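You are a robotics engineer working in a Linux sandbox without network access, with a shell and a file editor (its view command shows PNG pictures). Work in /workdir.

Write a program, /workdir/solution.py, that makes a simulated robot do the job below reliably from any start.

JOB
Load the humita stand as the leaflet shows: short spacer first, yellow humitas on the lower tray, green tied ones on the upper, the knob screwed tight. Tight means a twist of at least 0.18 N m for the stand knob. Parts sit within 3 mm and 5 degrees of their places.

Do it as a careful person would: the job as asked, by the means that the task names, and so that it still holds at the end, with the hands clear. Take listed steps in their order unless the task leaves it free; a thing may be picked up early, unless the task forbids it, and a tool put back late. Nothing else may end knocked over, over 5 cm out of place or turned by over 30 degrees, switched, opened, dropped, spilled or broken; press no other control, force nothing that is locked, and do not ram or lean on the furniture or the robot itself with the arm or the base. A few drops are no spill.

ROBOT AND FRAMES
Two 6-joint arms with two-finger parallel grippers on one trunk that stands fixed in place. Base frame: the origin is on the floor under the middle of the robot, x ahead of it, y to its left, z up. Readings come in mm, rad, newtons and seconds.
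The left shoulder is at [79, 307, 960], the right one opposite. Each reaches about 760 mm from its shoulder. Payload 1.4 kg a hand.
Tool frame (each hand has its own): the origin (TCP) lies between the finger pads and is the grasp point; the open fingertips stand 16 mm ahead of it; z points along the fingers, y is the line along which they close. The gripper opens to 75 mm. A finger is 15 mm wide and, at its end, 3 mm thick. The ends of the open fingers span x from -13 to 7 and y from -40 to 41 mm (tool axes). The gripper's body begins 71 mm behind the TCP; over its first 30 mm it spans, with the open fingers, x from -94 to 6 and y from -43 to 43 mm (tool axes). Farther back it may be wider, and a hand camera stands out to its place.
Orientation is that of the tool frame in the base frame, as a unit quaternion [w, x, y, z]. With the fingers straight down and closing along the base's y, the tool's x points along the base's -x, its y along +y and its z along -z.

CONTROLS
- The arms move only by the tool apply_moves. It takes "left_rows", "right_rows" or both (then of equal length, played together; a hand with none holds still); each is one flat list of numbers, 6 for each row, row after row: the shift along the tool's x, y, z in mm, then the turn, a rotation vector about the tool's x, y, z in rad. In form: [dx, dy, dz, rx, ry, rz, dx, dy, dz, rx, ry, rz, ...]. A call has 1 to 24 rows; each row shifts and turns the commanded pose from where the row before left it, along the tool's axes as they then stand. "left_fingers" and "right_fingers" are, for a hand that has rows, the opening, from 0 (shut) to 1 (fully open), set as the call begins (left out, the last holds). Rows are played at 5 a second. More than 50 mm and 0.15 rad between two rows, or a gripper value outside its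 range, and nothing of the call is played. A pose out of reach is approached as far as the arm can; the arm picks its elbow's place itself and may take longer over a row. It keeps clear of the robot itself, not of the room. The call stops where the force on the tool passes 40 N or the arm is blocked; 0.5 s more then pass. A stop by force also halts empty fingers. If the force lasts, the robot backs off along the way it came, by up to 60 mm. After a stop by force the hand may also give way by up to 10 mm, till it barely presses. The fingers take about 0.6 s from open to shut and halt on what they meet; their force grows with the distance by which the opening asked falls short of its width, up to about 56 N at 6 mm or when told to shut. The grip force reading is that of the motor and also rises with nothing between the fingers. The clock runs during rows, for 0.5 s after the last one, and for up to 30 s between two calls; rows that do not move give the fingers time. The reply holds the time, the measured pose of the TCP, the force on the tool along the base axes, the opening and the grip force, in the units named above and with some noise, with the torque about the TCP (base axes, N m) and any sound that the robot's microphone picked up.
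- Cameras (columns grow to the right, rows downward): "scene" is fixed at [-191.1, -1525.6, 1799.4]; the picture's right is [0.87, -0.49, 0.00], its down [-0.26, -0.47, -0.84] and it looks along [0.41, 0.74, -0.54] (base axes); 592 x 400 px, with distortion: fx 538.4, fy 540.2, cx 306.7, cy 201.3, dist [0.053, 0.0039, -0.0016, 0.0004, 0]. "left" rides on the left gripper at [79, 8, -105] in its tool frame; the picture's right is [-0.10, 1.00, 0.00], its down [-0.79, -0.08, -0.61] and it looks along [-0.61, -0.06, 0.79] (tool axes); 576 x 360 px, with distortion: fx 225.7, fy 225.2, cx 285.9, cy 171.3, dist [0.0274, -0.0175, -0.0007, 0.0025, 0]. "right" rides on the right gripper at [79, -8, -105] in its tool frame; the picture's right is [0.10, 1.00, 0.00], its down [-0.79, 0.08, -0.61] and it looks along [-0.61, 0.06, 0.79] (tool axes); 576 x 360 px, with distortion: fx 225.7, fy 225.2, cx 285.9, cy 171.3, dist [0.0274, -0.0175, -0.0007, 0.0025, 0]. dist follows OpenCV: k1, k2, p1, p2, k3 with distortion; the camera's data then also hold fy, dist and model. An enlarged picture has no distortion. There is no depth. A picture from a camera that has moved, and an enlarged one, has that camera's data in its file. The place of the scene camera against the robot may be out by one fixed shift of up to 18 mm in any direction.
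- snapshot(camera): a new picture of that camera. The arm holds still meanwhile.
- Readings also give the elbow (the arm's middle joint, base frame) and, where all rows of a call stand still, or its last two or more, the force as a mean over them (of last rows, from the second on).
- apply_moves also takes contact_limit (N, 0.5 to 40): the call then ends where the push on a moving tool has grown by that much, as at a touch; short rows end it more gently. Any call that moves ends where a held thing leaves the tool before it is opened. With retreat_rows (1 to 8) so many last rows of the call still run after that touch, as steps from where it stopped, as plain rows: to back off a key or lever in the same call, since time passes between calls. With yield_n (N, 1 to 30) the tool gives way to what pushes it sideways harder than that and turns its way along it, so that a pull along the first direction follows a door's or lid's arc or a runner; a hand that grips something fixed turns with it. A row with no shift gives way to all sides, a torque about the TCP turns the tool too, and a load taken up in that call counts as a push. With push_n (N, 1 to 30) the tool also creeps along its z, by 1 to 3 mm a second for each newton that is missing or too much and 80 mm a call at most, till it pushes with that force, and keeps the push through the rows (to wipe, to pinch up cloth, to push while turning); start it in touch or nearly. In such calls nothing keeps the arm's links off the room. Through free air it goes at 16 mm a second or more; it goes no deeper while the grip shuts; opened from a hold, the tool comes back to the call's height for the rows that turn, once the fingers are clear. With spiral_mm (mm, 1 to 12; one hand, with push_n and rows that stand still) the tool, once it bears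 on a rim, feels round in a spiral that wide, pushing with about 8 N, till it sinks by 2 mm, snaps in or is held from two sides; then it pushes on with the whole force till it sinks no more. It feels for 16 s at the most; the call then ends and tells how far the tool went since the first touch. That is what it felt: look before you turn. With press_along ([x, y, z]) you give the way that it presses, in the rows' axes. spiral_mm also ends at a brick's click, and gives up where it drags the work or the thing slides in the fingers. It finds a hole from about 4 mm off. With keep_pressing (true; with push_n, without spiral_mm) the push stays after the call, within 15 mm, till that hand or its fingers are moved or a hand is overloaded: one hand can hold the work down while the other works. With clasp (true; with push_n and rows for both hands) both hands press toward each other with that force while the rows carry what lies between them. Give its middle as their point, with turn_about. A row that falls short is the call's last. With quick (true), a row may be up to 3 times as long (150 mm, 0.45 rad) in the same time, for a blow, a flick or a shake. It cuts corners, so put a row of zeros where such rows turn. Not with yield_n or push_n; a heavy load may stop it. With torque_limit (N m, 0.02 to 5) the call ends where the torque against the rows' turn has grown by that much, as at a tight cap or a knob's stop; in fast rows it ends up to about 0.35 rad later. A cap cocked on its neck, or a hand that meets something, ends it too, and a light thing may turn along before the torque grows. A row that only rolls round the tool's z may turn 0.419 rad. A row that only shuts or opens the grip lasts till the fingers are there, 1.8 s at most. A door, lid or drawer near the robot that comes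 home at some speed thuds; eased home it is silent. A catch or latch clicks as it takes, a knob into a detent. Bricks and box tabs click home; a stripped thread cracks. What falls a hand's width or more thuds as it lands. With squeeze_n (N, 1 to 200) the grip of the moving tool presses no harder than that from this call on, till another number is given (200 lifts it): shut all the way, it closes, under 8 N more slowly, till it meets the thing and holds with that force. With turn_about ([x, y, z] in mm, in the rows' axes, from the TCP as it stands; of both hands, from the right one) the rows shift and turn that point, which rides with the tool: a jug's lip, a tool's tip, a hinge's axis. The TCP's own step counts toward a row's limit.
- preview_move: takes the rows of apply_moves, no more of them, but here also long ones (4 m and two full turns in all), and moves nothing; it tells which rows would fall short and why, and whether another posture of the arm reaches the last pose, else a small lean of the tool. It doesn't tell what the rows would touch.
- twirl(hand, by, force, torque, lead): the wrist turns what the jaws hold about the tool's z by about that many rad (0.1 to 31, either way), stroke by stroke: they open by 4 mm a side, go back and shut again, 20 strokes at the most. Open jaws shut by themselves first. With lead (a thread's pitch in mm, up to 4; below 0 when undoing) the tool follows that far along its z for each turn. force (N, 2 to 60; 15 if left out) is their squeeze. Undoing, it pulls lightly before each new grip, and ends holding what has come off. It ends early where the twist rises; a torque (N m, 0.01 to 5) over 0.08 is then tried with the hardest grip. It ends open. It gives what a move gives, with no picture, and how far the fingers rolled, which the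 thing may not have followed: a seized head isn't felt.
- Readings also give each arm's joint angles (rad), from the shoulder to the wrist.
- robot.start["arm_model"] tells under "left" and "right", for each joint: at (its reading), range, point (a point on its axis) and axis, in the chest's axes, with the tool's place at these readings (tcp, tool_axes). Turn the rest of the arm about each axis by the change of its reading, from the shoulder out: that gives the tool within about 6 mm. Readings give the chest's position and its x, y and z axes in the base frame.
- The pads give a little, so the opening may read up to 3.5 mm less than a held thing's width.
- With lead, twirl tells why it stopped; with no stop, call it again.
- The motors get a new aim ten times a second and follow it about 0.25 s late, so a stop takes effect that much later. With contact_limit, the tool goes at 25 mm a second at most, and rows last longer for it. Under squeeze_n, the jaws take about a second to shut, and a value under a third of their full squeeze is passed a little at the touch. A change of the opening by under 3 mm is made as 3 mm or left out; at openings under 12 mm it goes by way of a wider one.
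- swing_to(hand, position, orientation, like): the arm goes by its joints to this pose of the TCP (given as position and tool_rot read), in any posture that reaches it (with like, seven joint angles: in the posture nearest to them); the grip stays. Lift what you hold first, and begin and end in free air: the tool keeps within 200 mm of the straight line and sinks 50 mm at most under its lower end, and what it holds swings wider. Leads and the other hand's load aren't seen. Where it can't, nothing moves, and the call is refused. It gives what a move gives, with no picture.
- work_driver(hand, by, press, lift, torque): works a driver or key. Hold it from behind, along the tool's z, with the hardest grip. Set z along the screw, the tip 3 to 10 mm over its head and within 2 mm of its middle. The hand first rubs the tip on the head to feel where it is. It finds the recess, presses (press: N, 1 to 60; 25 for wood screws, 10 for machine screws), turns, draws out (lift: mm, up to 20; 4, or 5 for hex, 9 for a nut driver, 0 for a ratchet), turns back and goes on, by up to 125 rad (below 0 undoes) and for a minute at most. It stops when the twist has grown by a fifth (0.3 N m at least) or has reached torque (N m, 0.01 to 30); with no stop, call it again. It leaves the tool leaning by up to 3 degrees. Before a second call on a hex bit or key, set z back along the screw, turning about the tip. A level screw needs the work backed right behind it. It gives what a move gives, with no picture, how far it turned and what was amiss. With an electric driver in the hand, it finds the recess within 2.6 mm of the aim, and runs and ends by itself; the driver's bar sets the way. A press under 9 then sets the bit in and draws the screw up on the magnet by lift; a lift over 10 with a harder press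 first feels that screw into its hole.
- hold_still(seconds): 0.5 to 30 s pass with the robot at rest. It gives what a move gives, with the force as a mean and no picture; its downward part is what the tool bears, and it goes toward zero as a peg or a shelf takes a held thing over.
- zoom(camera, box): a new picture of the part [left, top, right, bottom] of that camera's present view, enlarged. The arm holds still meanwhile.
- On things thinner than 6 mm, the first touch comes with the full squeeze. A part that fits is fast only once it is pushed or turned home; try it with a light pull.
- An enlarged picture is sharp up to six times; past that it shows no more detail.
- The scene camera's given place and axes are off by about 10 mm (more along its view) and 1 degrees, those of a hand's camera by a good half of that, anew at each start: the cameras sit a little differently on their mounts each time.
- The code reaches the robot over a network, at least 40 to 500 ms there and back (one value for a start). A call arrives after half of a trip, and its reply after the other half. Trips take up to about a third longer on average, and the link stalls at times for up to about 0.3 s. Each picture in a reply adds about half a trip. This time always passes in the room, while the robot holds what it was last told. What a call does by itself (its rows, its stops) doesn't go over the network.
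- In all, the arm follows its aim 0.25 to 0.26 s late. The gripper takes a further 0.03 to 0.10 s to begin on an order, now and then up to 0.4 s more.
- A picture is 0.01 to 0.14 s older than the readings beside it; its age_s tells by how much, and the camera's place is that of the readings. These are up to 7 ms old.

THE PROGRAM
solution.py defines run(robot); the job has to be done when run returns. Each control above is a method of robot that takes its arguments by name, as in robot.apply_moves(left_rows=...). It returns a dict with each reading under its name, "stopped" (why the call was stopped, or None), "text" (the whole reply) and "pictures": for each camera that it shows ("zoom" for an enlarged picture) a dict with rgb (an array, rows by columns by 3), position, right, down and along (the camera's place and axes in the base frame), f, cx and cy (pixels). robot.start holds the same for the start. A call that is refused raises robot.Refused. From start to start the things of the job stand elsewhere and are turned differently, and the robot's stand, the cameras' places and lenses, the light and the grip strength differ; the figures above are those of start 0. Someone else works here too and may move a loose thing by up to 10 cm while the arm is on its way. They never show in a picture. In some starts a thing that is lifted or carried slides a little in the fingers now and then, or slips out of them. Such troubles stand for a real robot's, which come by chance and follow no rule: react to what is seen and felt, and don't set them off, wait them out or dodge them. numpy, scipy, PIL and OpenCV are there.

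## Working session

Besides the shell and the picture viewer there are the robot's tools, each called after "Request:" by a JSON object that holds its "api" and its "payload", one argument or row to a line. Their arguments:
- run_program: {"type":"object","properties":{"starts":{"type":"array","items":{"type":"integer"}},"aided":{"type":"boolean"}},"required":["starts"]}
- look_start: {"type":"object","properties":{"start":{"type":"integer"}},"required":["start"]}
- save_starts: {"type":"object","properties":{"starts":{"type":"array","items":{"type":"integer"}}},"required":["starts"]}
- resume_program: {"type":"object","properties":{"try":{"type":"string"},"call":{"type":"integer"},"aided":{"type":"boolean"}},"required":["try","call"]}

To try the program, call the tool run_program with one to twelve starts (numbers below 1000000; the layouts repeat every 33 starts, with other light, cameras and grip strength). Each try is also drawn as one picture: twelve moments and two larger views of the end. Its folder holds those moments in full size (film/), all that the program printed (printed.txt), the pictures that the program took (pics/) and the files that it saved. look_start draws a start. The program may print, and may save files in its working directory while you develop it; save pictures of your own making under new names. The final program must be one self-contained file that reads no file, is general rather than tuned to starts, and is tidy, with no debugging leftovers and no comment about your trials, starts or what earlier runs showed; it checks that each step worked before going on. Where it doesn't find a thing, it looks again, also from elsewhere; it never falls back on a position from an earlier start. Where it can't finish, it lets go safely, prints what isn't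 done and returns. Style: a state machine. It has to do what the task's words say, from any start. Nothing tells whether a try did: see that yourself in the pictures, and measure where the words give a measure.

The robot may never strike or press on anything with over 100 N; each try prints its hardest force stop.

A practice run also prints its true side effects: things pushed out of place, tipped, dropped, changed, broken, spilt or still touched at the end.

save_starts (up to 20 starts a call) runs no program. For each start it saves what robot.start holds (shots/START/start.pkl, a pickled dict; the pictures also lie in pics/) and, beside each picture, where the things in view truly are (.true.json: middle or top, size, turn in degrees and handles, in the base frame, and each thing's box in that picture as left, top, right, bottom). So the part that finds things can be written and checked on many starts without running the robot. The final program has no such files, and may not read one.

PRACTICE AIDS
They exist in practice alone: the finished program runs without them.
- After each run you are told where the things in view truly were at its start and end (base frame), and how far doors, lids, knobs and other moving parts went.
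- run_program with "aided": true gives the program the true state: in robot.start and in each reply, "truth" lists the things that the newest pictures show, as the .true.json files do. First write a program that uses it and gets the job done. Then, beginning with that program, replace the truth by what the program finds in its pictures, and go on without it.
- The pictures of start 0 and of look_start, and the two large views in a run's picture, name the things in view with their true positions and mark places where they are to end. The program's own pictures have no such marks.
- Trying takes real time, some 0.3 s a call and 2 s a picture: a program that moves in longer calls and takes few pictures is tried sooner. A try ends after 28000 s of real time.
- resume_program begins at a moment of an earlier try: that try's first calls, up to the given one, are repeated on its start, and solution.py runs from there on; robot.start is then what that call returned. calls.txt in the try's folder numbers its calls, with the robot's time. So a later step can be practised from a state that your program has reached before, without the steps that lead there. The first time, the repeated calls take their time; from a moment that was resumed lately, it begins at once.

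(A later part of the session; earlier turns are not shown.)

```bash
cd /workdir; cat src/p9*
```

```text
# ---------------------------------------------------------------- the job

MOST_TROUBLES = 14
MOST_SLIDES = 5
MOST_SQUARINGS = 3
MOST_TRANSFERS = 60


def tolerated(humita):
    """The share of the tolerance that a humita may use up; it grows each time that the humita is laid."""
    return 0.66 + 0.05 * humita.tries if humita.tries < 7 else 2.0


class Job:
    """The state machine: each state is a method that returns the next one, or None at the end."""

    def __init__(self, robot):
        self.robot, self.cell = robot, Cell(robot)
        self.world, self.arms = self.cell.world, self.cell.arms
        self.eyes = Eyes(self.cell)
        self.hands = Hands(self.cell, self.eyes)
        self.plan = None
        self.transfer, self.arrives = None, False       # the transfer under way; whether it ends on the stand
        self.pocket = None                              # its target in the top tray's frame, for a humita
        self.surveyed = False                           # whether nothing has been touched since the last survey
        self.calibrated = self.reviewed = self.tight = self.done = False
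        self.troubles = self.slides = self.transfers = self.searches = 0

    def advance(self, state):
        try:
            return state()
        except Exception as why:
            print('Trouble:', why)
            self.troubles += 1
            if isinstance(why, Cramped):
                self.world.margin = max(self.world.margin - 2, -MARGIN)
            return None if state == self.finish else self.recover if self.troubles <= MOST_TROUBLES else self.finish

    def calibrate(self):
        if not self.cell.active:
            self.cell.spread_arms()
        self.calibrated = self.eyes.calibrate()
        if not self.calibrated:
            raise Trouble('the pictures of the trays do not tell how the arms stand')
        return self.survey

    def survey(self):
        """Look over the whole table, and once more from other places if something is not found."""
        views = self.eyes.overviews(OVERVIEW)
        try:
            self.take_stock(views)
        except Unseen:
            self.take_stock(views + self.eyes.overviews(SECOND_OVERVIEW))
        if self.world.top_of_pile():
            return self.unpile
        self.surveyed = True
        if not self.world.begun:
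            self.plan = Plan(self.world, self.arms, choose_spot(self.world, self.arms))
        return self.choose

    def take_stock(self, views):
        """Find all things, on the stand first; the more searches have been in vain, the less has to show of them."""
        lenience = 0.1 * np.clip(self.searches - 1, 0, 5)
        self.searches += 1
        if self.world.begun:
            self.search_stand(views, lenience)
        self.eyes.take_stock(views, lenience)
        due = self.plan.due() if self.plan and self.world.of('foot') else None
        if due in self.eyes.missing() and due not in HUMITAS:
            self.search_rod(due)
        if self.eyes.missing() and not self.world.top_of_pile():
            raise Unseen('cannot find: ' + ', '.join(self.eyes.missing()))
        self.searches = 0

    def search_stand(self, views, lenience):
        """Measure the stand anew, and find what lies loose on it."""
        foot, = self.world.of('foot')
        self.world.things = [t for t in self.world.things if t.on_table or t.fitted]
        self.eyes.follow_stand(views)
        self.eyes.locate_stand(self.cell.nearest_arm(foot.pose[:3, 3]))
        if self.world.top_tray():
            self.eyes.search_top_tray(lenience)
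        else:
            self.check_foot()

    def search_rod(self, kind):
        """A part that is due and nowhere else may have dropped down the rod."""
        foot, = self.world.of('foot')
        part = Thing(kind, Plan(self.world, self.arms, foot.pose).targets(kind)[0])
        self.world.things.append(part)
        try:
            self.check_seat(self.cell.nearest_arm(foot.pose[:3, 3]), part)
        finally:
            if not part.fitted:
                self.world.things.remove(part)

    def choose(self):
        self.transfers += 1
        if self.transfers > MOST_TRANSFERS:
            return self.finish
        if any(humita.overturned for humita in self.world.loose(*HUMITAS)):
            return self.turn_over
        if not self.plan.due():
            return self.review if self.tight else self.tighten
        if self.plan.due() in ('long spacer', 'knob') and not self.reviewed:
            return self.review
        if not self.world.loose('foot'):
            self.plan.spot = self.world.of('foot')[0].pose
        self.transfer, self.arrives = self.plan.next()
        if isinstance(self.transfer, Sweep):
            return self.draw_in
        if self.arrives and self.plan.due() == 'tray' and not self.world.top_tray() and not self.surveyed:
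            return self.survey      # the first tray would hide whatever has come to lie beside the foot
        return self.aim if self.arrives and self.transfer.thing.kind != 'foot' else self.fetch

    def draw_in(self):
        self.hands.draw_in(self.transfer.arm, self.transfer.thing)
        return self.survey

    def unpile(self):
        """A humita that has landed on another thing is laid on a free place, and what it hid is looked for."""
        world, humita = self.world, self.world.top_of_pile()
        self.transfers += 1
        if self.transfers > MOST_TRANSFERS:
            return self.finish
        self.eyes.locate_propped(self.cell.nearest_arm(humita.pose[:3, 3]), humita)
        transfer = set_aside(world, self.arms, humita, self.plan.keep_out(humita.kind) if self.plan else [],
                             lambda moved: grasp_cost(world.changed([humita]), self.arms, moved))
        if not transfer:
            raise Cramped('no way to take the %s off what it lies on' % humita.kind)
        self.take(transfer)
        self.hands.put(transfer.arm, transfer.target)
        transfer.arm.failures.pop()
        return self.survey

    def turn_over(self):
        """A humita that has landed flat side up is taken off its tray and toppled on the table."""
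        humita = next(humita for humita in self.world.loose(*HUMITAS) if humita.overturned)
        transfer = overturning(self.world, self.arms, humita, self.plan.keep_out(humita.kind))
        if not transfer:
            raise Cramped('no way to turn the %s over' % humita.kind)
        self.take(transfer)
        self.hands.topple(transfer.arm, transfer.target)
        transfer.arm.failures.pop()
        return self.survey

    def aim(self):
        """Refer the target to the stand as the arm that is to bring the thing sees it."""
        _, arm, thing, _, target = self.transfer
        if thing.kind in HUMITAS:
            self.pocket = inv(level(self.world.top_tray().pose)) @ target
        else:
            self.eyes.locate_rod(arm)
            self.transfer = self.transfer._replace(target=self.world.of('foot')[0].pose @ inv(self.plan.spot) @ target)
        return self.fetch

    def take(self, transfer):
        """Take and lift a thing. The grasp counts as a failure till the transfer has come to its end."""
        _, arm, thing, grasp, _ = transfer
        self.surveyed = False
        arm.failures.append(thing.frame @ grasp)
        self.hands.take(arm, thing, grasp)
        if thing.kind != 'foot':
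            self.hands.lift(arm)

    def fetch(self):
        """Take the thing. If it sits in the hand so that the arm can't get it to its target, it is set aside."""
        _, arm, thing, _, target = self.transfer
        self.take(self.transfer)
        if thing.kind in HUMITAS and not arm.reaches(shift(z=[4, 10]) @ target @ thing.grasp):
            self.transfer, self.arrives = self.plan.aside(thing), False
            if not self.transfer:
                raise Trouble('no place to put the %s down' % thing.kind)
        return self.deliver

    def deliver(self):
        _, arm, thing, _, target = self.transfer
        if not self.arrives:
            self.hands.put(arm, target)
        elif thing.kind == 'foot':
            self.hands.slide(arm, target)
        elif thing.kind in HUMITAS:
            self.hands.lay(arm, self.pocket)
        elif thing.kind == 'knob':
            self.hands.start_knob(arm, target)
        else:
            self.hands.thread(arm, target)
        return self.check

    def check(self):
        """See whether the thing has ended where it was to go."""
        _, arm, thing, *_ = self.transfer
        arm.failures.pop()
        self.world.margin = MARGIN
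        if not self.arrives:
            self.eyes.locate(arm, thing)
        elif thing.kind == 'foot':
            self.eyes.locate_stand(arm)
            self.slides += 1
            self.check_foot()
        elif thing.kind in HUMITAS:
            self.check_humita(thing)
        elif not self.check_seat(arm, thing):
            raise Trouble('the %s is not on its seat' % thing.kind)
        return self.choose

    def check_foot(self):
        """The foot is well placed if the job can be done from where it stands about as well as was planned."""
        foot, = self.world.of('foot')
        miss = inv(self.plan.spot) @ foot.pose
        foot.fitted = True
        if max(norm(miss[:2, 3]) / 4, abs(wrap(yaw_of(miss), np.pi / 2)) / deg(5)) > 1:
            here, planned = (rehearse(self.world, self.arms, spot, 130) for spot in (foot.pose, self.plan.spot))
            foot.fitted = here < planned + 2 * self.slides or self.slides >= MOST_SLIDES

    def check_seat(self, arm, part):
        """A part counts as fitted only if it shows on the rod."""
        part.fitted = True
        try:
            seated = self.eyes.is_seated(arm, part)
        finally:
            part.fitted = False
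        part.fitted = seated
        return seated

    def check_humita(self, humita):
        """A humita that is not well within the tolerance stays loose, and will be laid again."""
        self.reviewed = False
        share = self.eyes.misplacement(self.cell.nearest_arm(humita.pose[:3, 3]), humita)
        humita.tries += 1
        humita.fitted = share < tolerated(humita)

    def tighten(self):
        tray = self.world.top_tray()
        arm, *strokes = knob_strokes(self.world, self.arms, upright(*tray.xy, TABLE + STEPS[-1][1]))
        knob, = self.world.of('knob')
        if not self.check_seat(arm, knob):
            raise Trouble('the knob is not on the rod')
        gap = knob.pose[2, 3] - tray.pose[2, 3] - tray.height
        self.hands.screw(arm, upright(*knob.xy, knob.pose[2, 3] - gap), *strokes, gap)
        if self.eyes.knob_gap(arm) > 3:
            raise Trouble('the knob is tight but not down')
        self.tight = True
        return self.review

    def review(self):
        """See whether the humitas on the top tray have kept their places."""
        for humita in self.world.of(HUMITAS[self.plan.due() != 'long spacer']):
            arm = self.cell.nearest_arm(humita.pose[:3, 3])
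            if self.eyes.misplacement(arm, humita, thorough=False) > tolerated(humita) + 0.15:
                humita.fitted = False
                return self.choose
        self.done = self.tight
        return self.finish if self.done else self.square_tray

    def square_tray(self):
        """A tray has some play on the rod; it is turned to the middle of that, where its pockets belong."""
        (foot,), tray = self.world.of('foot'), self.world.top_tray()
        hold = best_grasp(self.world, self.arms, tray)
        if hold and tray.tries < MOST_SQUARINGS:
            arm, grasp = hold
            if self.plan.due() == 'long spacer' and not tray.tries:
                self.eyes.locate_rod(arm)
            self.eyes.locate_stand(arm)
            if abs(wrap(yaw_of(foot.pose) - yaw_of(tray.pose), np.pi / 2)) > deg(0.9):
                tray.tries += 1
                self.hands.turn_tray(arm, tray, grasp, yaw_of(foot.pose))
                return self.square_tray
        self.reviewed = True
        return self.choose

    def resting_places(self, thing):
        """Where a held thing can be put down after a trouble: where it came from, or at a free place."""
        if thing.on_table:
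            yield level(thing.pose)
        transfer = self.plan.aside(thing)
        if transfer:
            yield transfer.target

    def free_hand(self):
        arm = self.cell.active
        if arm:
            self.hands.withdraw(arm, self.resting_places(arm.held))

    def recover(self):
        """Get the hand free, and look at everything anew."""
        self.free_hand()
        return self.survey if self.calibrated else self.calibrate

    def finish(self):
        if not self.done:
            left = [kind for kind, _ in STEPS[self.plan.step() if self.plan else 0:]]
            print('Not done:', ', '.join(left + ['tightening the knob'] * (not self.tight)) or 'the last look')
            self.free_hand()
        self.cell.park()
        return None


def run(robot):
    job = Job(robot)
    state = job.calibrate
    while state:
        state = job.advance(state)
```

```bash
cd /workdir; cat src/p5*; cat dev/b2.py
```

```text
# ---------------------------------------------------------------- colours and outlines

def ramp(x, zero, one):
    return np.clip((x - zero) / (one - zero), 0, 1)


def log_colours(rgb):
    """Red and blue against green, and the green itself, as logarithms."""
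    red, green, blue = np.moveaxis(np.log(cv2.GaussianBlur(rgb.astype('f4'), (0, 0), 0.7) + 4), -1, 0)
    return np.dstack([red - green, blue - green, green])


def table_colour(views):
    """Log colours of the table's teal top, which all other colours are measured against."""
    c = np.vstack([log_colours(v.rgb)[::3, ::3].reshape(-1, 3) for v in views])
    tealness = c[:, 1] - c[:, 0]
    return np.median(c[(tealness > 0.7 * np.percentile(tealness, 90)) & (c[:, 2] > 3.6)], 0)


def hand_mask(view):
    """Where the picture shows the hand itself, or something else that is known to bar the view."""
    body = np.c_[tuple(grid((-94, 8), (-47, 47), (-92, -58)))]
    hand = [apply(view.tool, p) for p in (finger_points(view.width, 1), finger_points(view.width, -1), body)]
    mask = np.zeros(view.rgb.shape[:2], 'u1')
    for points in hand + view.screens:
        points = points[view.depth(points) > 5]
        if len(points):
            cv2.fillConvexPoly(mask, cv2.convexHull(view.project(points).astype('i4')), 1)
    return cv2.distanceTransform(1 - mask, cv2.DIST_L2, 3) < 0.024 * view.f


def layer(view, name):
    """How much each pixel looks like one material, 0 to 1; not a number where the hand is in the way."""
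    if not view.layers:
        red, blue, light = np.moveaxis(log_colours(view.rgb) - view.arm.table_colour, -1, 0)
        hue = red + 0.3 * blue
        yellow = ramp(blue, -0.27, -0.43) * ramp(hue, 0.17, 0.26) * ramp(hue, 0.44, 0.37)
        green = ramp(blue, -0.17, -0.35) * ramp(hue, 0.27, 0.19)
        string = ramp(blue, -0.17, -0.28) * ramp(hue, 0.38, 0.32) * ramp(blue, -0.46, -0.38)
        wood = ramp(blue, -0.2, -0.32) * ramp(hue, 0.37, 0.44)
        plain = ramp(red + 0.5 * np.maximum(0, -0.8 - light), 0.12, 0.28)
        dark = plain * ramp(light, -0.3, -0.65) * ramp(blue, -0.35, -0.2)
        steel = plain * (1 - dark) * (1 - np.maximum(np.maximum(yellow, green), 0.6 * wood))
        layers = {'yellow humita': yellow, 'green humita': np.maximum(green, string), 'wood': wood,
                  'bare': (1 - plain) * ramp(blue, -0.3, -0.14), 'steel': steel, 'dark': dark,
                  'black': (dark + plain * ramp(blue, -0.3, -0.15)) / 2}
        layers['covered'] = 1 - layers['bare']
        hand = hand_mask(view)
        view.layers = {key: np.where(hand, 255, image * 254 + 0.5).astype('u1') for key, image in layers.items()}
    return cv2.LUT(view.layers[name], np.r_[np.linspace(0, 1, 255), np.nan].astype('f4'))


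def sample(view, image, points):
    uv = view.project(points).astype('f4')
    return cv2.remap(image, uv[..., 0], uv[..., 1], cv2.INTER_LINEAR, borderValue=np.nan)


def outline(view, cloud, count=70):
    """Points along the silhouette of a convex cloud, with outward normals across the line of sight."""
    uv = view.project(cloud)
    first = cv2.convexHull(uv.astype('f4'), returnPoints=False)[:, 0]
    second = np.roll(first, -1)
    length = norm(uv[second] - uv[first], axis=1)
    ends = np.cumsum(length)
    marks = (np.arange(count) + 0.5) / count * ends[-1]
    k = np.searchsorted(ends, marks)
    edge = cloud[second[k]] - cloud[first[k]]
    points = cloud[second[k]] - edge * ((ends[k] - marks) / length[k])[:, None]
    normals = np.cross(edge, points - view.eye)
    normals *= np.sign(((points - cloud.mean(0)) * normals).sum(1, keepdims=True))
    return points, normals / (norm(normals, axis=1, keepdims=True) + 1e-9)


def find_edges(view, image, points, normals, reach):
    """Along each normal: where the image falls most steeply, and by how much (not a number if unseen)."""
    half = max(0.5, 1.3 * view.depth(points).mean() / view.f, reach / 8)
    along = np.arange(-reach - half, reach + half * 1.01, half / 3)
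    profile = sample(view, image, points[:, None] + along[:, None] * normals[:, None])
    fall, along = profile[:, :-6] - profile[:, 6:], along[3:-3]
    seen = np.isfinite(fall[:, np.abs(along) < min(reach, 2.5) + half / 3]).all(1) & ~(profile > 0.7).all(1)
    fall = np.nan_to_num(fall)
    best = (fall * np.exp(-0.5 * (along / reach) ** 2)).argmax(1)
    share = np.maximum(fall, 0) ** 2 * (np.abs(along - along[best, None]) < 1.4 * half) + 1e-9
    return (share * along).sum(1) / share.sum(1), np.where(seen, fall[np.arange(len(best)), best], np.nan)


def fit_outline(views, parts, T, spread, reach=6.0, barriers=(), slack=0.35):
    """Move a model till its outlines lie on the pictures' edges.

    parts: (cloud in the model's frame, layer, +1 if that layer lies inside the outline, else -1).
    spread: how far the pose may be off, along and about the model's axes.
    barriers: prisms that may stand before the model.
    Returns the pose, the share of the visible outline that an edge bears out, and the visible share."""
    start, x, spread = T, np.zeros(6), np.array(spread, float)
    for reach in np.maximum(reach * np.array([1, 0.8, 0.5, 0.3, 0.2, 0.2]), 3 * slack):
        rows, offsets, falls, doubts = [], [], [], []
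        for view, (cloud, name, sign) in itertools.product(views, parts):
            points, normals = outline(view, apply(T, cloud))
            offset, fall = find_edges(view, layer(view, name), points, sign * normals, reach)
            local = normals @ T[:3, :3] * sign
            rows.append(np.c_[local, np.cross(apply(inv(T), points), local)])
            offsets.append(offset)
            falls.append(np.where(hidden(view.eye, points, barriers), np.nan, fall))
            doubts.append(np.hypot(slack, 0.002 * view.depth(points)))
        A, b, fall, doubt = (np.concatenate(v) for v in (rows, offsets, falls, doubts))
        strength, step = ramp(np.nan_to_num(fall), 0.12, 0.4), np.zeros(6)
        for width in reach * np.array([1, 0.6, 0.4, 0.3]):
            w = strength / (1 + ((b - A @ step) / np.maximum(width, 1.5 * doubt)) ** 2) ** 2 / doubt ** 2 / 6
            step = np.linalg.solve(A.T @ (A * w[:, None]) + np.diag(spread ** -2), A.T @ (w * b) - x / spread ** 2)
        x += step
        T = start @ pose(x[:3], x[3:])
    seen = np.isfinite(fall)
    good = (strength > 0.3) & (np.abs(b - A @ step) < 2.5 * doubt)
    return T, good.sum() / max(seen.sum(), 1), seen.mean()


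def slab(*levels):
    """Cloud of rounded rectangles, each given by half length, half width, corner radius and height."""
    a = deg(np.arange(0, 91, 22.5))
    return np.array([(sx * (l - r + r * np.cos(t)), sy * (w - r + r * np.sin(t)), z)
                     for l, w, r, z in levels for sx in (1, -1) for sy in (1, -1) for t in a])


# What each kind of thing shows to a camera.
HUMITA_SHAPE = slab((42.2, 13.5, 8, 0), (44.9, 17.1, 6.4, 1.5), (45, 19.9, 6.1, 4), (44.4, 22, 9, 8),
                    (43.4, 21, 5.5, 13), (40.8, 21.2, 12.6, 18), (35.8, 18.4, 13.7, 22), (16.7, 3.7, 3.7, 25))
OUTLINES = {'foot': [(ring(69.8, 9.5, 96), 'covered', 1)],
            'tray': [(ring(118, 8, 96), 'covered', 1)],
            'board': [(slab((160, 52.5, 1, 0), (160, 52.5, 1, 6)), 'wood', 1)],
            'knob': [(np.vstack([ring(17.6, 17), ring(17.6, 30), ring(15, 33)]), 'black', 1),
                     (np.vstack([ring(10.7, 0), ring(10.7, 17)]), 'black', 1)],
            'short spacer': [(ring(12.2, 22), 'steel', 1), (ring(7.6, 22), 'steel', -1)],
            'long spacer': [(ring(12.2, 36), 'steel', 1), (ring(7.6, 36), 'steel', -1)],
            'yellow humita': [(HUMITA_SHAPE, 'yellow humita', 1)],
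            'green humita': [(HUMITA_SHAPE, 'green humita', 1)]}
# Seen from above at a height: bands of distance from the footprint's edge, their layer and their weight.
LOOKS = {'foot': (9, [(-70, -4, 'covered', 1), (5, 18, 'covered', -1), (-70, -4, 'wood', -0.3)]),
         'tray': (5, [(-119, -6, 'steel', 1), (6, 24, 'steel', -0.5), (6, 24, 'covered', -0.5)]),
         'board': (6, [(-14, -2, 'wood', 1.4), (3, 14, 'wood', -1.4)]),
         'knob': (26, [(-18, -3, 'dark', 1), (8, 16, 'dark', -1)]),
         'short spacer': (22, [(-4, 0, 'steel', 1.3), (-12, -6, 'steel', -0.5), (3, 10, 'steel', -0.9)]),
         'long spacer': (36, [(-4, 0, 'steel', 1.3), (-12, -6, 'steel', -0.5), (3, 10, 'steel', -0.9)]),
         'yellow humita': (15, [(-22, -3, 'yellow humita', 1), (5, 12, 'yellow humita', -0.8)]),
         'green humita': (15, [(-22, -3, 'green humita', 1), (5, 12, 'green humita', -0.8)])}
# What the likeness from above and the borne-out share of the outline come to at least: for most things, and others.
USUAL_MERIT = 1.42
LEAST_MERIT = {'board': 0.7, 'foot': 1.0, 'knob': 1.2}


class TopView:
    """Several pictures merged into maps of a part of the table, or of a tray's floor."""

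    def __init__(self, views, low, high, cell=2.0, floor=TABLE):
        self.views, self.cell, self.floor, self.maps, self.fits = views, cell, floor, {}, {}
        self.xs, self.ys = np.arange(low[0], high[0], cell), np.arange(low[1], high[1], cell)
        self.points = np.stack(np.meshgrid(self.xs, self.ys), -1).astype('f4')

    def map(self, name, height):
        if (name, height) not in self.maps:
            points = np.dstack([self.points, np.full(self.points.shape[:2], self.floor + height, 'f4')])
            total, weights = 0, 1e-4
            for view in self.views:
                values = sample(view, layer(view, name), points)
                weight = np.isfinite(values) * view.sharpness(points) ** 2
                total, weights = total + np.nan_to_num(values) * weight, weights + weight
            self.maps[name, height] = (total / weights).astype('f4')
        return self.maps[name, height]

    def likeness(self, kind):
        """For each cell: how much it looks like the middle of such a thing, and at which yaw."""
        if kind not in self.fits:
            (a, b, r, _), (height, bands) = SHAPES[kind][0], LOOKS[kind]
            cells = int((np.hypot(a, b) + r + 24) / self.cell)
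            offsets = np.stack(np.meshgrid(*[np.arange(-cells, cells + 1) * self.cell] * 2), -1)
            best, yaws = np.zeros((2,) + self.points.shape[:2], 'f4')
            for yaw in deg(np.arange(70, 111, 2) if kind == 'board' else np.arange(0, 180, 10) if a else [0]):
                away = side_gaps(offsets, [(0, 0, yaw, a, b, r)])
                kernels = {}
                for inner, outer, name, weight in bands:
                    band = (away >= inner) & (away <= outer)
                    kernels[name] = kernels.get(name, 0) + weight * band / band.sum()
                score = sum(cv2.filter2D(self.map(name, height), -1, kernel, borderType=cv2.BORDER_CONSTANT)
                            for name, kernel in kernels.items())
                yaws[score > best], best = yaw, np.maximum(score, best)
            self.fits[kind] = best, yaws
        return self.fits[kind]

    def candidates(self, kind, allowed, count):
        """Likely places of such a thing, the best first: (x, y, yaw, likeness)."""
        score, yaw = self.likeness(kind)
        score, places = score * allowed, []
        while len(places) < count and score.max() > 0.2:
            at = np.unravel_index(score.argmax(), score.shape)
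            places.append(tuple(map(float, (*self.points[at], yaw[at], score[at]))))
            score = score * (side_gaps(self.points, [places[-1][:3] + SHAPES[kind][0]]) > 6)
        return places

    def bounds(self, world):
        """The cells that lie on the table, or on the tray."""
        if self.floor == TABLE:
            return (world.inside_table(self.points) > 0) & (side_gaps(self.points, BODY_PRISMS) > 8)
        return norm(self.points - world.top_tray().xy, axis=-1) < 112

    def is_free(self, xy):
        """Whether the bare table or a board shows at a place."""
        near = norm(self.points - xy, axis=-1) < 12
        return not near.any() or (self.map('bare', 0) + self.map('wood', 6))[near].mean() > 0.4

    def table_outline(self):
        """Corners of the table top, as far as it is seen."""
        bare = cv2.morphologyEx((self.map('bare', 0) > 0.8).astype('u1'), cv2.MORPH_OPEN, np.ones((7, 7)))
        _, labels, stats, _ = cv2.connectedComponentsWithStats(bare)
        largest = 1 + stats[1:, cv2.CC_STAT_AREA].argmax()
        return cv2.approxPolyDP(cv2.convexHull(self.points[labels == largest]), 5, True)[:, 0].astype(float)


def best_views(views, thing, count):
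    """The pictures that show a thing most sharply."""
    points = apply(thing.pose, thing.rim(min(thing.height, 25)))[None]
    merits = [np.isfinite(sample(v, layer(v, 'bare'), points)).mean() ** 3 * v.sharpness(points).mean()
              for v in views]
    return [views[k] for k in np.argsort(merits)[::-1][:count] if merits[k] > 0.25 * max(merits)]


def measure(world, views, kind, T, reach=7.0):
    """Pose of a thing that rests on something near pose T, and how well the pictures bear it out."""
    for reach in (reach, 3.0):
        z, tipped = world.support(kind, T)
        T = upright(*T[:2, 3], z, yaw_of(T))
        spread = [10, 10, 1.2 if tipped else 0.5, 0.15 if tipped else 0.01, 0.06 if tipped else 0.01,
                  0.3 if SHAPES[kind][0][0] else 1e-4]
        T, borne_out, visible = fit_outline(views, OUTLINES[kind], T, spread, reach, world.barriers(T))
    return T, borne_out * min(1, visible / 0.3)


def measure_propped(world, views, kind, T):
    """The like for a humita that may lie aslant on anything; its height and slant take more than one picture."""
    spread = [10, 10, 8, 0.2, 0.2, 0.2] if len(views) > 1 else [10, 10, 0.5, 0.01, 0.01, 0.2]
    for reach in (9.0, 5.0, 3.0):
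        T, borne_out, visible = fit_outline(views, OUTLINES[kind], T, spread, reach, world.barriers(T))
    return T, borne_out * min(1, visible / 0.3)


def is_overturned(world, views, humita):
    """Whether pictures from two sides bear out a humita's shape better with its flat side up than down."""
    merits = []
    for shape in (HUMITA_SHAPE, HUMITA_SHAPE * (1, 1, -1) + humita.height * UP):
        T = upright(*humita.xy, world.support(humita.kind, humita.pose)[0] + 1, yaw_of(humita.pose))
        for reach in (7.0, 5.0, 3.0):
            T, borne_out, _ = fit_outline(views, [(shape, humita.kind, 1)], T, [5, 5, 0.3, 0.15, 0.15, 0.1], reach,
                                          world.barriers(T))
        merits.append(borne_out)
    return merits[1] > max(merits[0] + 0.02, 0.85)


def find_things(world, top, kind, lenience=0.0):
    """Things of one kind that the world doesn't hold yet, as many as may be left."""
    count, least = COUNTS[kind] - len(world.of(kind)), LEAST_MERIT.get(kind, USUAL_MERIT) - lenience
    solid = [t.prisms()[0] for t in world.things if t.kind != 'board' and t.pose[2, 3] > top.floor - 3]
    allowed = top.bounds(world) & (side_gaps(top.points, solid) > 8)
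    likely, found = [], []
    for x, y, yaw, likeness in top.candidates(kind, allowed, count + 3) if count else ():
        guess = upright(x, y, top.floor, yaw)
        views = best_views(top.views, Thing(kind, guess), 4)
        if views and likeness + 1 > least:
            T, borne_out = measure(world, views, kind, guess)
            likely.append((likeness + borne_out, Thing(kind, T)))
    beside = [t for t in world.of(*SMALL) if abs(t.pose[2, 3] - top.floor) < 12]
    for merit, thing in sorted(likely, key=lambda entry: -entry[0]):
        inner = apply(thing.pose, np.vstack([thing.rim(grow=-6), thing.rim() / 2]))
        if merit > least and side_gaps(inner, [t.prisms()[0] for t in beside + found]).min() > 0:
            found.append(thing)
    return found[:count]


def find_piles(world, top, lenience):
    """Add the humitas that overlap other things, and mark those as propped that lie higher than they should."""
    def here(*kinds):
        return [t for t in world.of(*kinds) if -8 < t.pose[2, 3] - top.floor < 34]

    for humita in [t for t in here(*HUMITAS) if not t.fitted]:
        T, borne_out = measure_propped(world, best_views(top.views, humita, 4) or top.views, humita.kind, humita.pose)
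        if borne_out > 0.7 and T[2, 3] > humita.pose[2, 3] + 8:
            humita.pose, humita.propped = T, True
    for kind in HUMITAS:
        allowed = top.bounds(world) & (side_gaps(top.points, [t.prisms()[0] for t in here(kind)]) > 0)
        for x, y, yaw, likeness in top.candidates(kind, allowed, COUNTS[kind] - len(world.of(kind))):
            humita = Thing(kind, upright(x, y, top.floor + 12, yaw))
            views = best_views(top.views, humita, 4) or top.views
            humita.pose, borne_out = measure_propped(world, views, kind, humita.pose)
            humita.propped = True
            if (likeness + borne_out > USUAL_MERIT - lenience and humita.pose[2, 3] > top.floor - 5
                    and all(norm((t.pose - humita.pose)[:3, 3]) > 15 for t in world.of(*HUMITAS))):
                world.things.append(humita)


# ---------------------------------------------------------------- the rod, and the spacers on it

ROD_SQUARE = 128.0


def rod_edges(eye, lowest):
    """Edges of the rod above a height that show from an eye in the foot's frame, as pairs of ends."""
    bearing = heading(eye)
    edges = [apply(spin(2, bearing), [(0, y, max(131, lowest + 2)), (0, y, 144)]) for y in (-4, 4)]
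    tip, collar = ring(3, ROD_TOP, 16), apply(spin(2, bearing - np.pi / 2), ring(4, 144, 16)[1:8])
    edges += list(zip(tip, np.roll(tip, 1, 0))) + list(zip(collar, collar[1:]))
    for face in spin(2, np.arange(4) * np.pi / 2) if lowest < ROD_SQUARE else ():
        x, y, z = apply(inv(face), eye)
        lines = [[(5, 5, ROD_SQUARE), (5, 5, lowest)], [(5, 5, ROD_SQUARE), (4, 4, 130)]] if max(x, y) > 5 else []
        if 2 * x + z - ROD_SQUARE > 0.2 * norm([x, y]):
            lines += [[(5, -5, ROD_SQUARE), (5, 5, ROD_SQUARE)], [(4, -4, 130), (4, 4, 130)]]
        edges += [apply(face, line) for line in lines]
    return np.array(edges)


def spacer_edges(eye, height):
    """Edges of a spacer that show from an eye in its frame: its flanks and both rims of its top."""
    edges = [[(0, y, 2), (0, y, height)] for y in (-12, 12)]
    for rim in (ring(12, height, 24), ring(7.5, height, 24)):
        edges += [(a, b) for a, b in zip(rim, np.roll(rim, 1, 0)) if a[0] > 0 or min(abs(a[1]), abs(b[1])) > 5]
    return apply(spin(2, heading(eye)), edges)


def match_edges(views, T, edges, yaws=np.zeros(1), reach=4.0):
    """Pose of a small model near T, trying the given changes of yaw, and how clearly its edges showed.

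    edges(eye) gives the model's edges as pairs of ends, for an eye in the model's frame."""
    model = edges(apply(inv(T), views[0].eye))
    cell, half, middle = 0.125, 36.0, apply(T, (0, 0, (model[..., 2].min() + model[..., 2].max()) / 2))
    axis, span = np.arange(-half, half, cell), int(reach / cell)
    scores, planes = [], []
    for view in views:
        plane = shift(*middle - view.eye) @ view.camera
        image = view.flatten(np.log(view.rgb.astype('f4') + 10), plane, axis, axis, (np.nan,) * 3)
        dx, dy = (cv2.Sobel(cv2.GaussianBlur(image, (0, 0), 1.4), cv2.CV_32F, *order) for order in ((1, 0), (0, 1)))
        maps = []
        for a in np.arange(12) * np.pi / 12:
            across = norm(dy * np.cos(a) - dx * np.sin(a), axis=2) - norm(dx * np.cos(a) + dy * np.sin(a), axis=2)
            maps.append(np.nan_to_num(across / (np.abs(across) + 0.3)))
        votes = np.zeros((len(yaws), 2 * span + 1, 2 * span + 1), 'f4')
        for k, F in enumerate(T @ spin(2, yaws)):
            ends = view.project(apply(F, edges(apply(inv(F), view.eye)))) - view.project(middle)
            for a, b in np.clip(ends * view.depth(middle) / view.f, reach + 1 - half, half - reach - 1):
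                count = int(norm(b - a) / 0.6) + 1
                edge = maps[int(round(heading(b - a) / np.pi * 12)) % 12]
                for x, y in np.round((a + np.outer(np.arange(count) + 0.5, b - a) / count + half) / cell).astype(int):
                    votes[k] += (edge[y - span:y + span + 1, x - span:x + span + 1] - 0.1) * norm(b - a) / count
        scores.append(votes)
        planes.append(plane)
    total = sum(votes.max((1, 2)) for votes in scores)
    best = total.argmax()
    rows, offsets = [UP / 0.4, (0.1, 0, 0), (0, 0.1, 0)], [0, 0, 0]
    for votes, plane, view in zip(scores, planes, views):
        y, x = np.unravel_index(votes[best].argmax(), votes[best].shape)
        ray = (middle - view.eye) / view.depth(middle)
        for k, offset in enumerate(((x - span) * cell, (y - span) * cell)):
            rows.append((plane[:3, k] - plane[:3, 2] * (ray @ plane[:3, k])) / 0.3)
            offsets.append(offset / 0.3)
    near = np.maximum(total - 0.9 * total[best], 0) * (np.abs(wrap(yaws - yaws[best], np.pi / 2)) < deg(8)) + 1e-9
    yaw = yaws[best] + np.average(wrap(yaws - yaws[best], np.pi / 2), weights=near)
    move = np.linalg.lstsq(np.array(rows), offsets, rcond=None)[0]
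    return shift(*move) @ T @ spin(2, yaw), total[best] / len(views) / norm(np.diff(model, axis=1), axis=2).sum()
exec(open('/workdir/dev/lib.py').read())
A=views('041_start129',lambda d:d['n']>237)
def show(T): return '%s ypr %s'%((apply(T,(0,0,12.5))-(0,0,740)).round(0),np.degrees(Rotation.from_matrix(T[:3,:3]).as_euler('ZYX')).round(0))
kind='green humita'
for lo,hi in ((237,265),(396,424),(396,452)):
    S=[v for v in A if lo<v.n<=hi and v.who[0]=='overview']
    w=World([t for t in [v for v in A if v.n>hi][0].world.things if not t.propped]); w.corners=np.array([(300,-760),(1000,-760),(1000,760),(300,760.)])
    print(lo,len(S),[t.xy.round() for t in w.of(kind)])
    top=TopView(S,(150,-780),(960,780))
    allowed=top.bounds(w)&(side_gaps(top.points,[t.prisms()[0] for t in w.of(kind)])>0)
    for x,y,yaw,like in top.candidates(kind,allowed,3):
        g=upright(x,y,TABLE+24,yaw); vs=best_views(S,Thing(kind,g),4); print(x,y,round(np.degrees(yaw)),'%.2f'%like)
        res=[]
        for dy,r in itertools.product((0,45,90,135),(0,50,-50)):
            T,b=measure_propped(w,vs,kind,g@spin(2,deg(dy))@spin(0,deg(r))@shift(z=-12.5)); res.append((b,dy,r,show(T)))
        for r in sorted(res)[::-1][:4]: print('    %.2f'%r[0],*r[1:])
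N=[v for v in A if v.who[0]=='locate_propped' and 452<v.n<460]
for r in (0,50,-50):
    T,b=measure_propped(w,N,kind,upright(457,-458,765,0)@spin(0,deg(r))@shift(z=-12.5)); print(r,show(T),b)
save(tile([v.rgb for v in N]+[(255*top.map(kind,15)[100:260,100:220]).astype('u1')],2,576,360))
```

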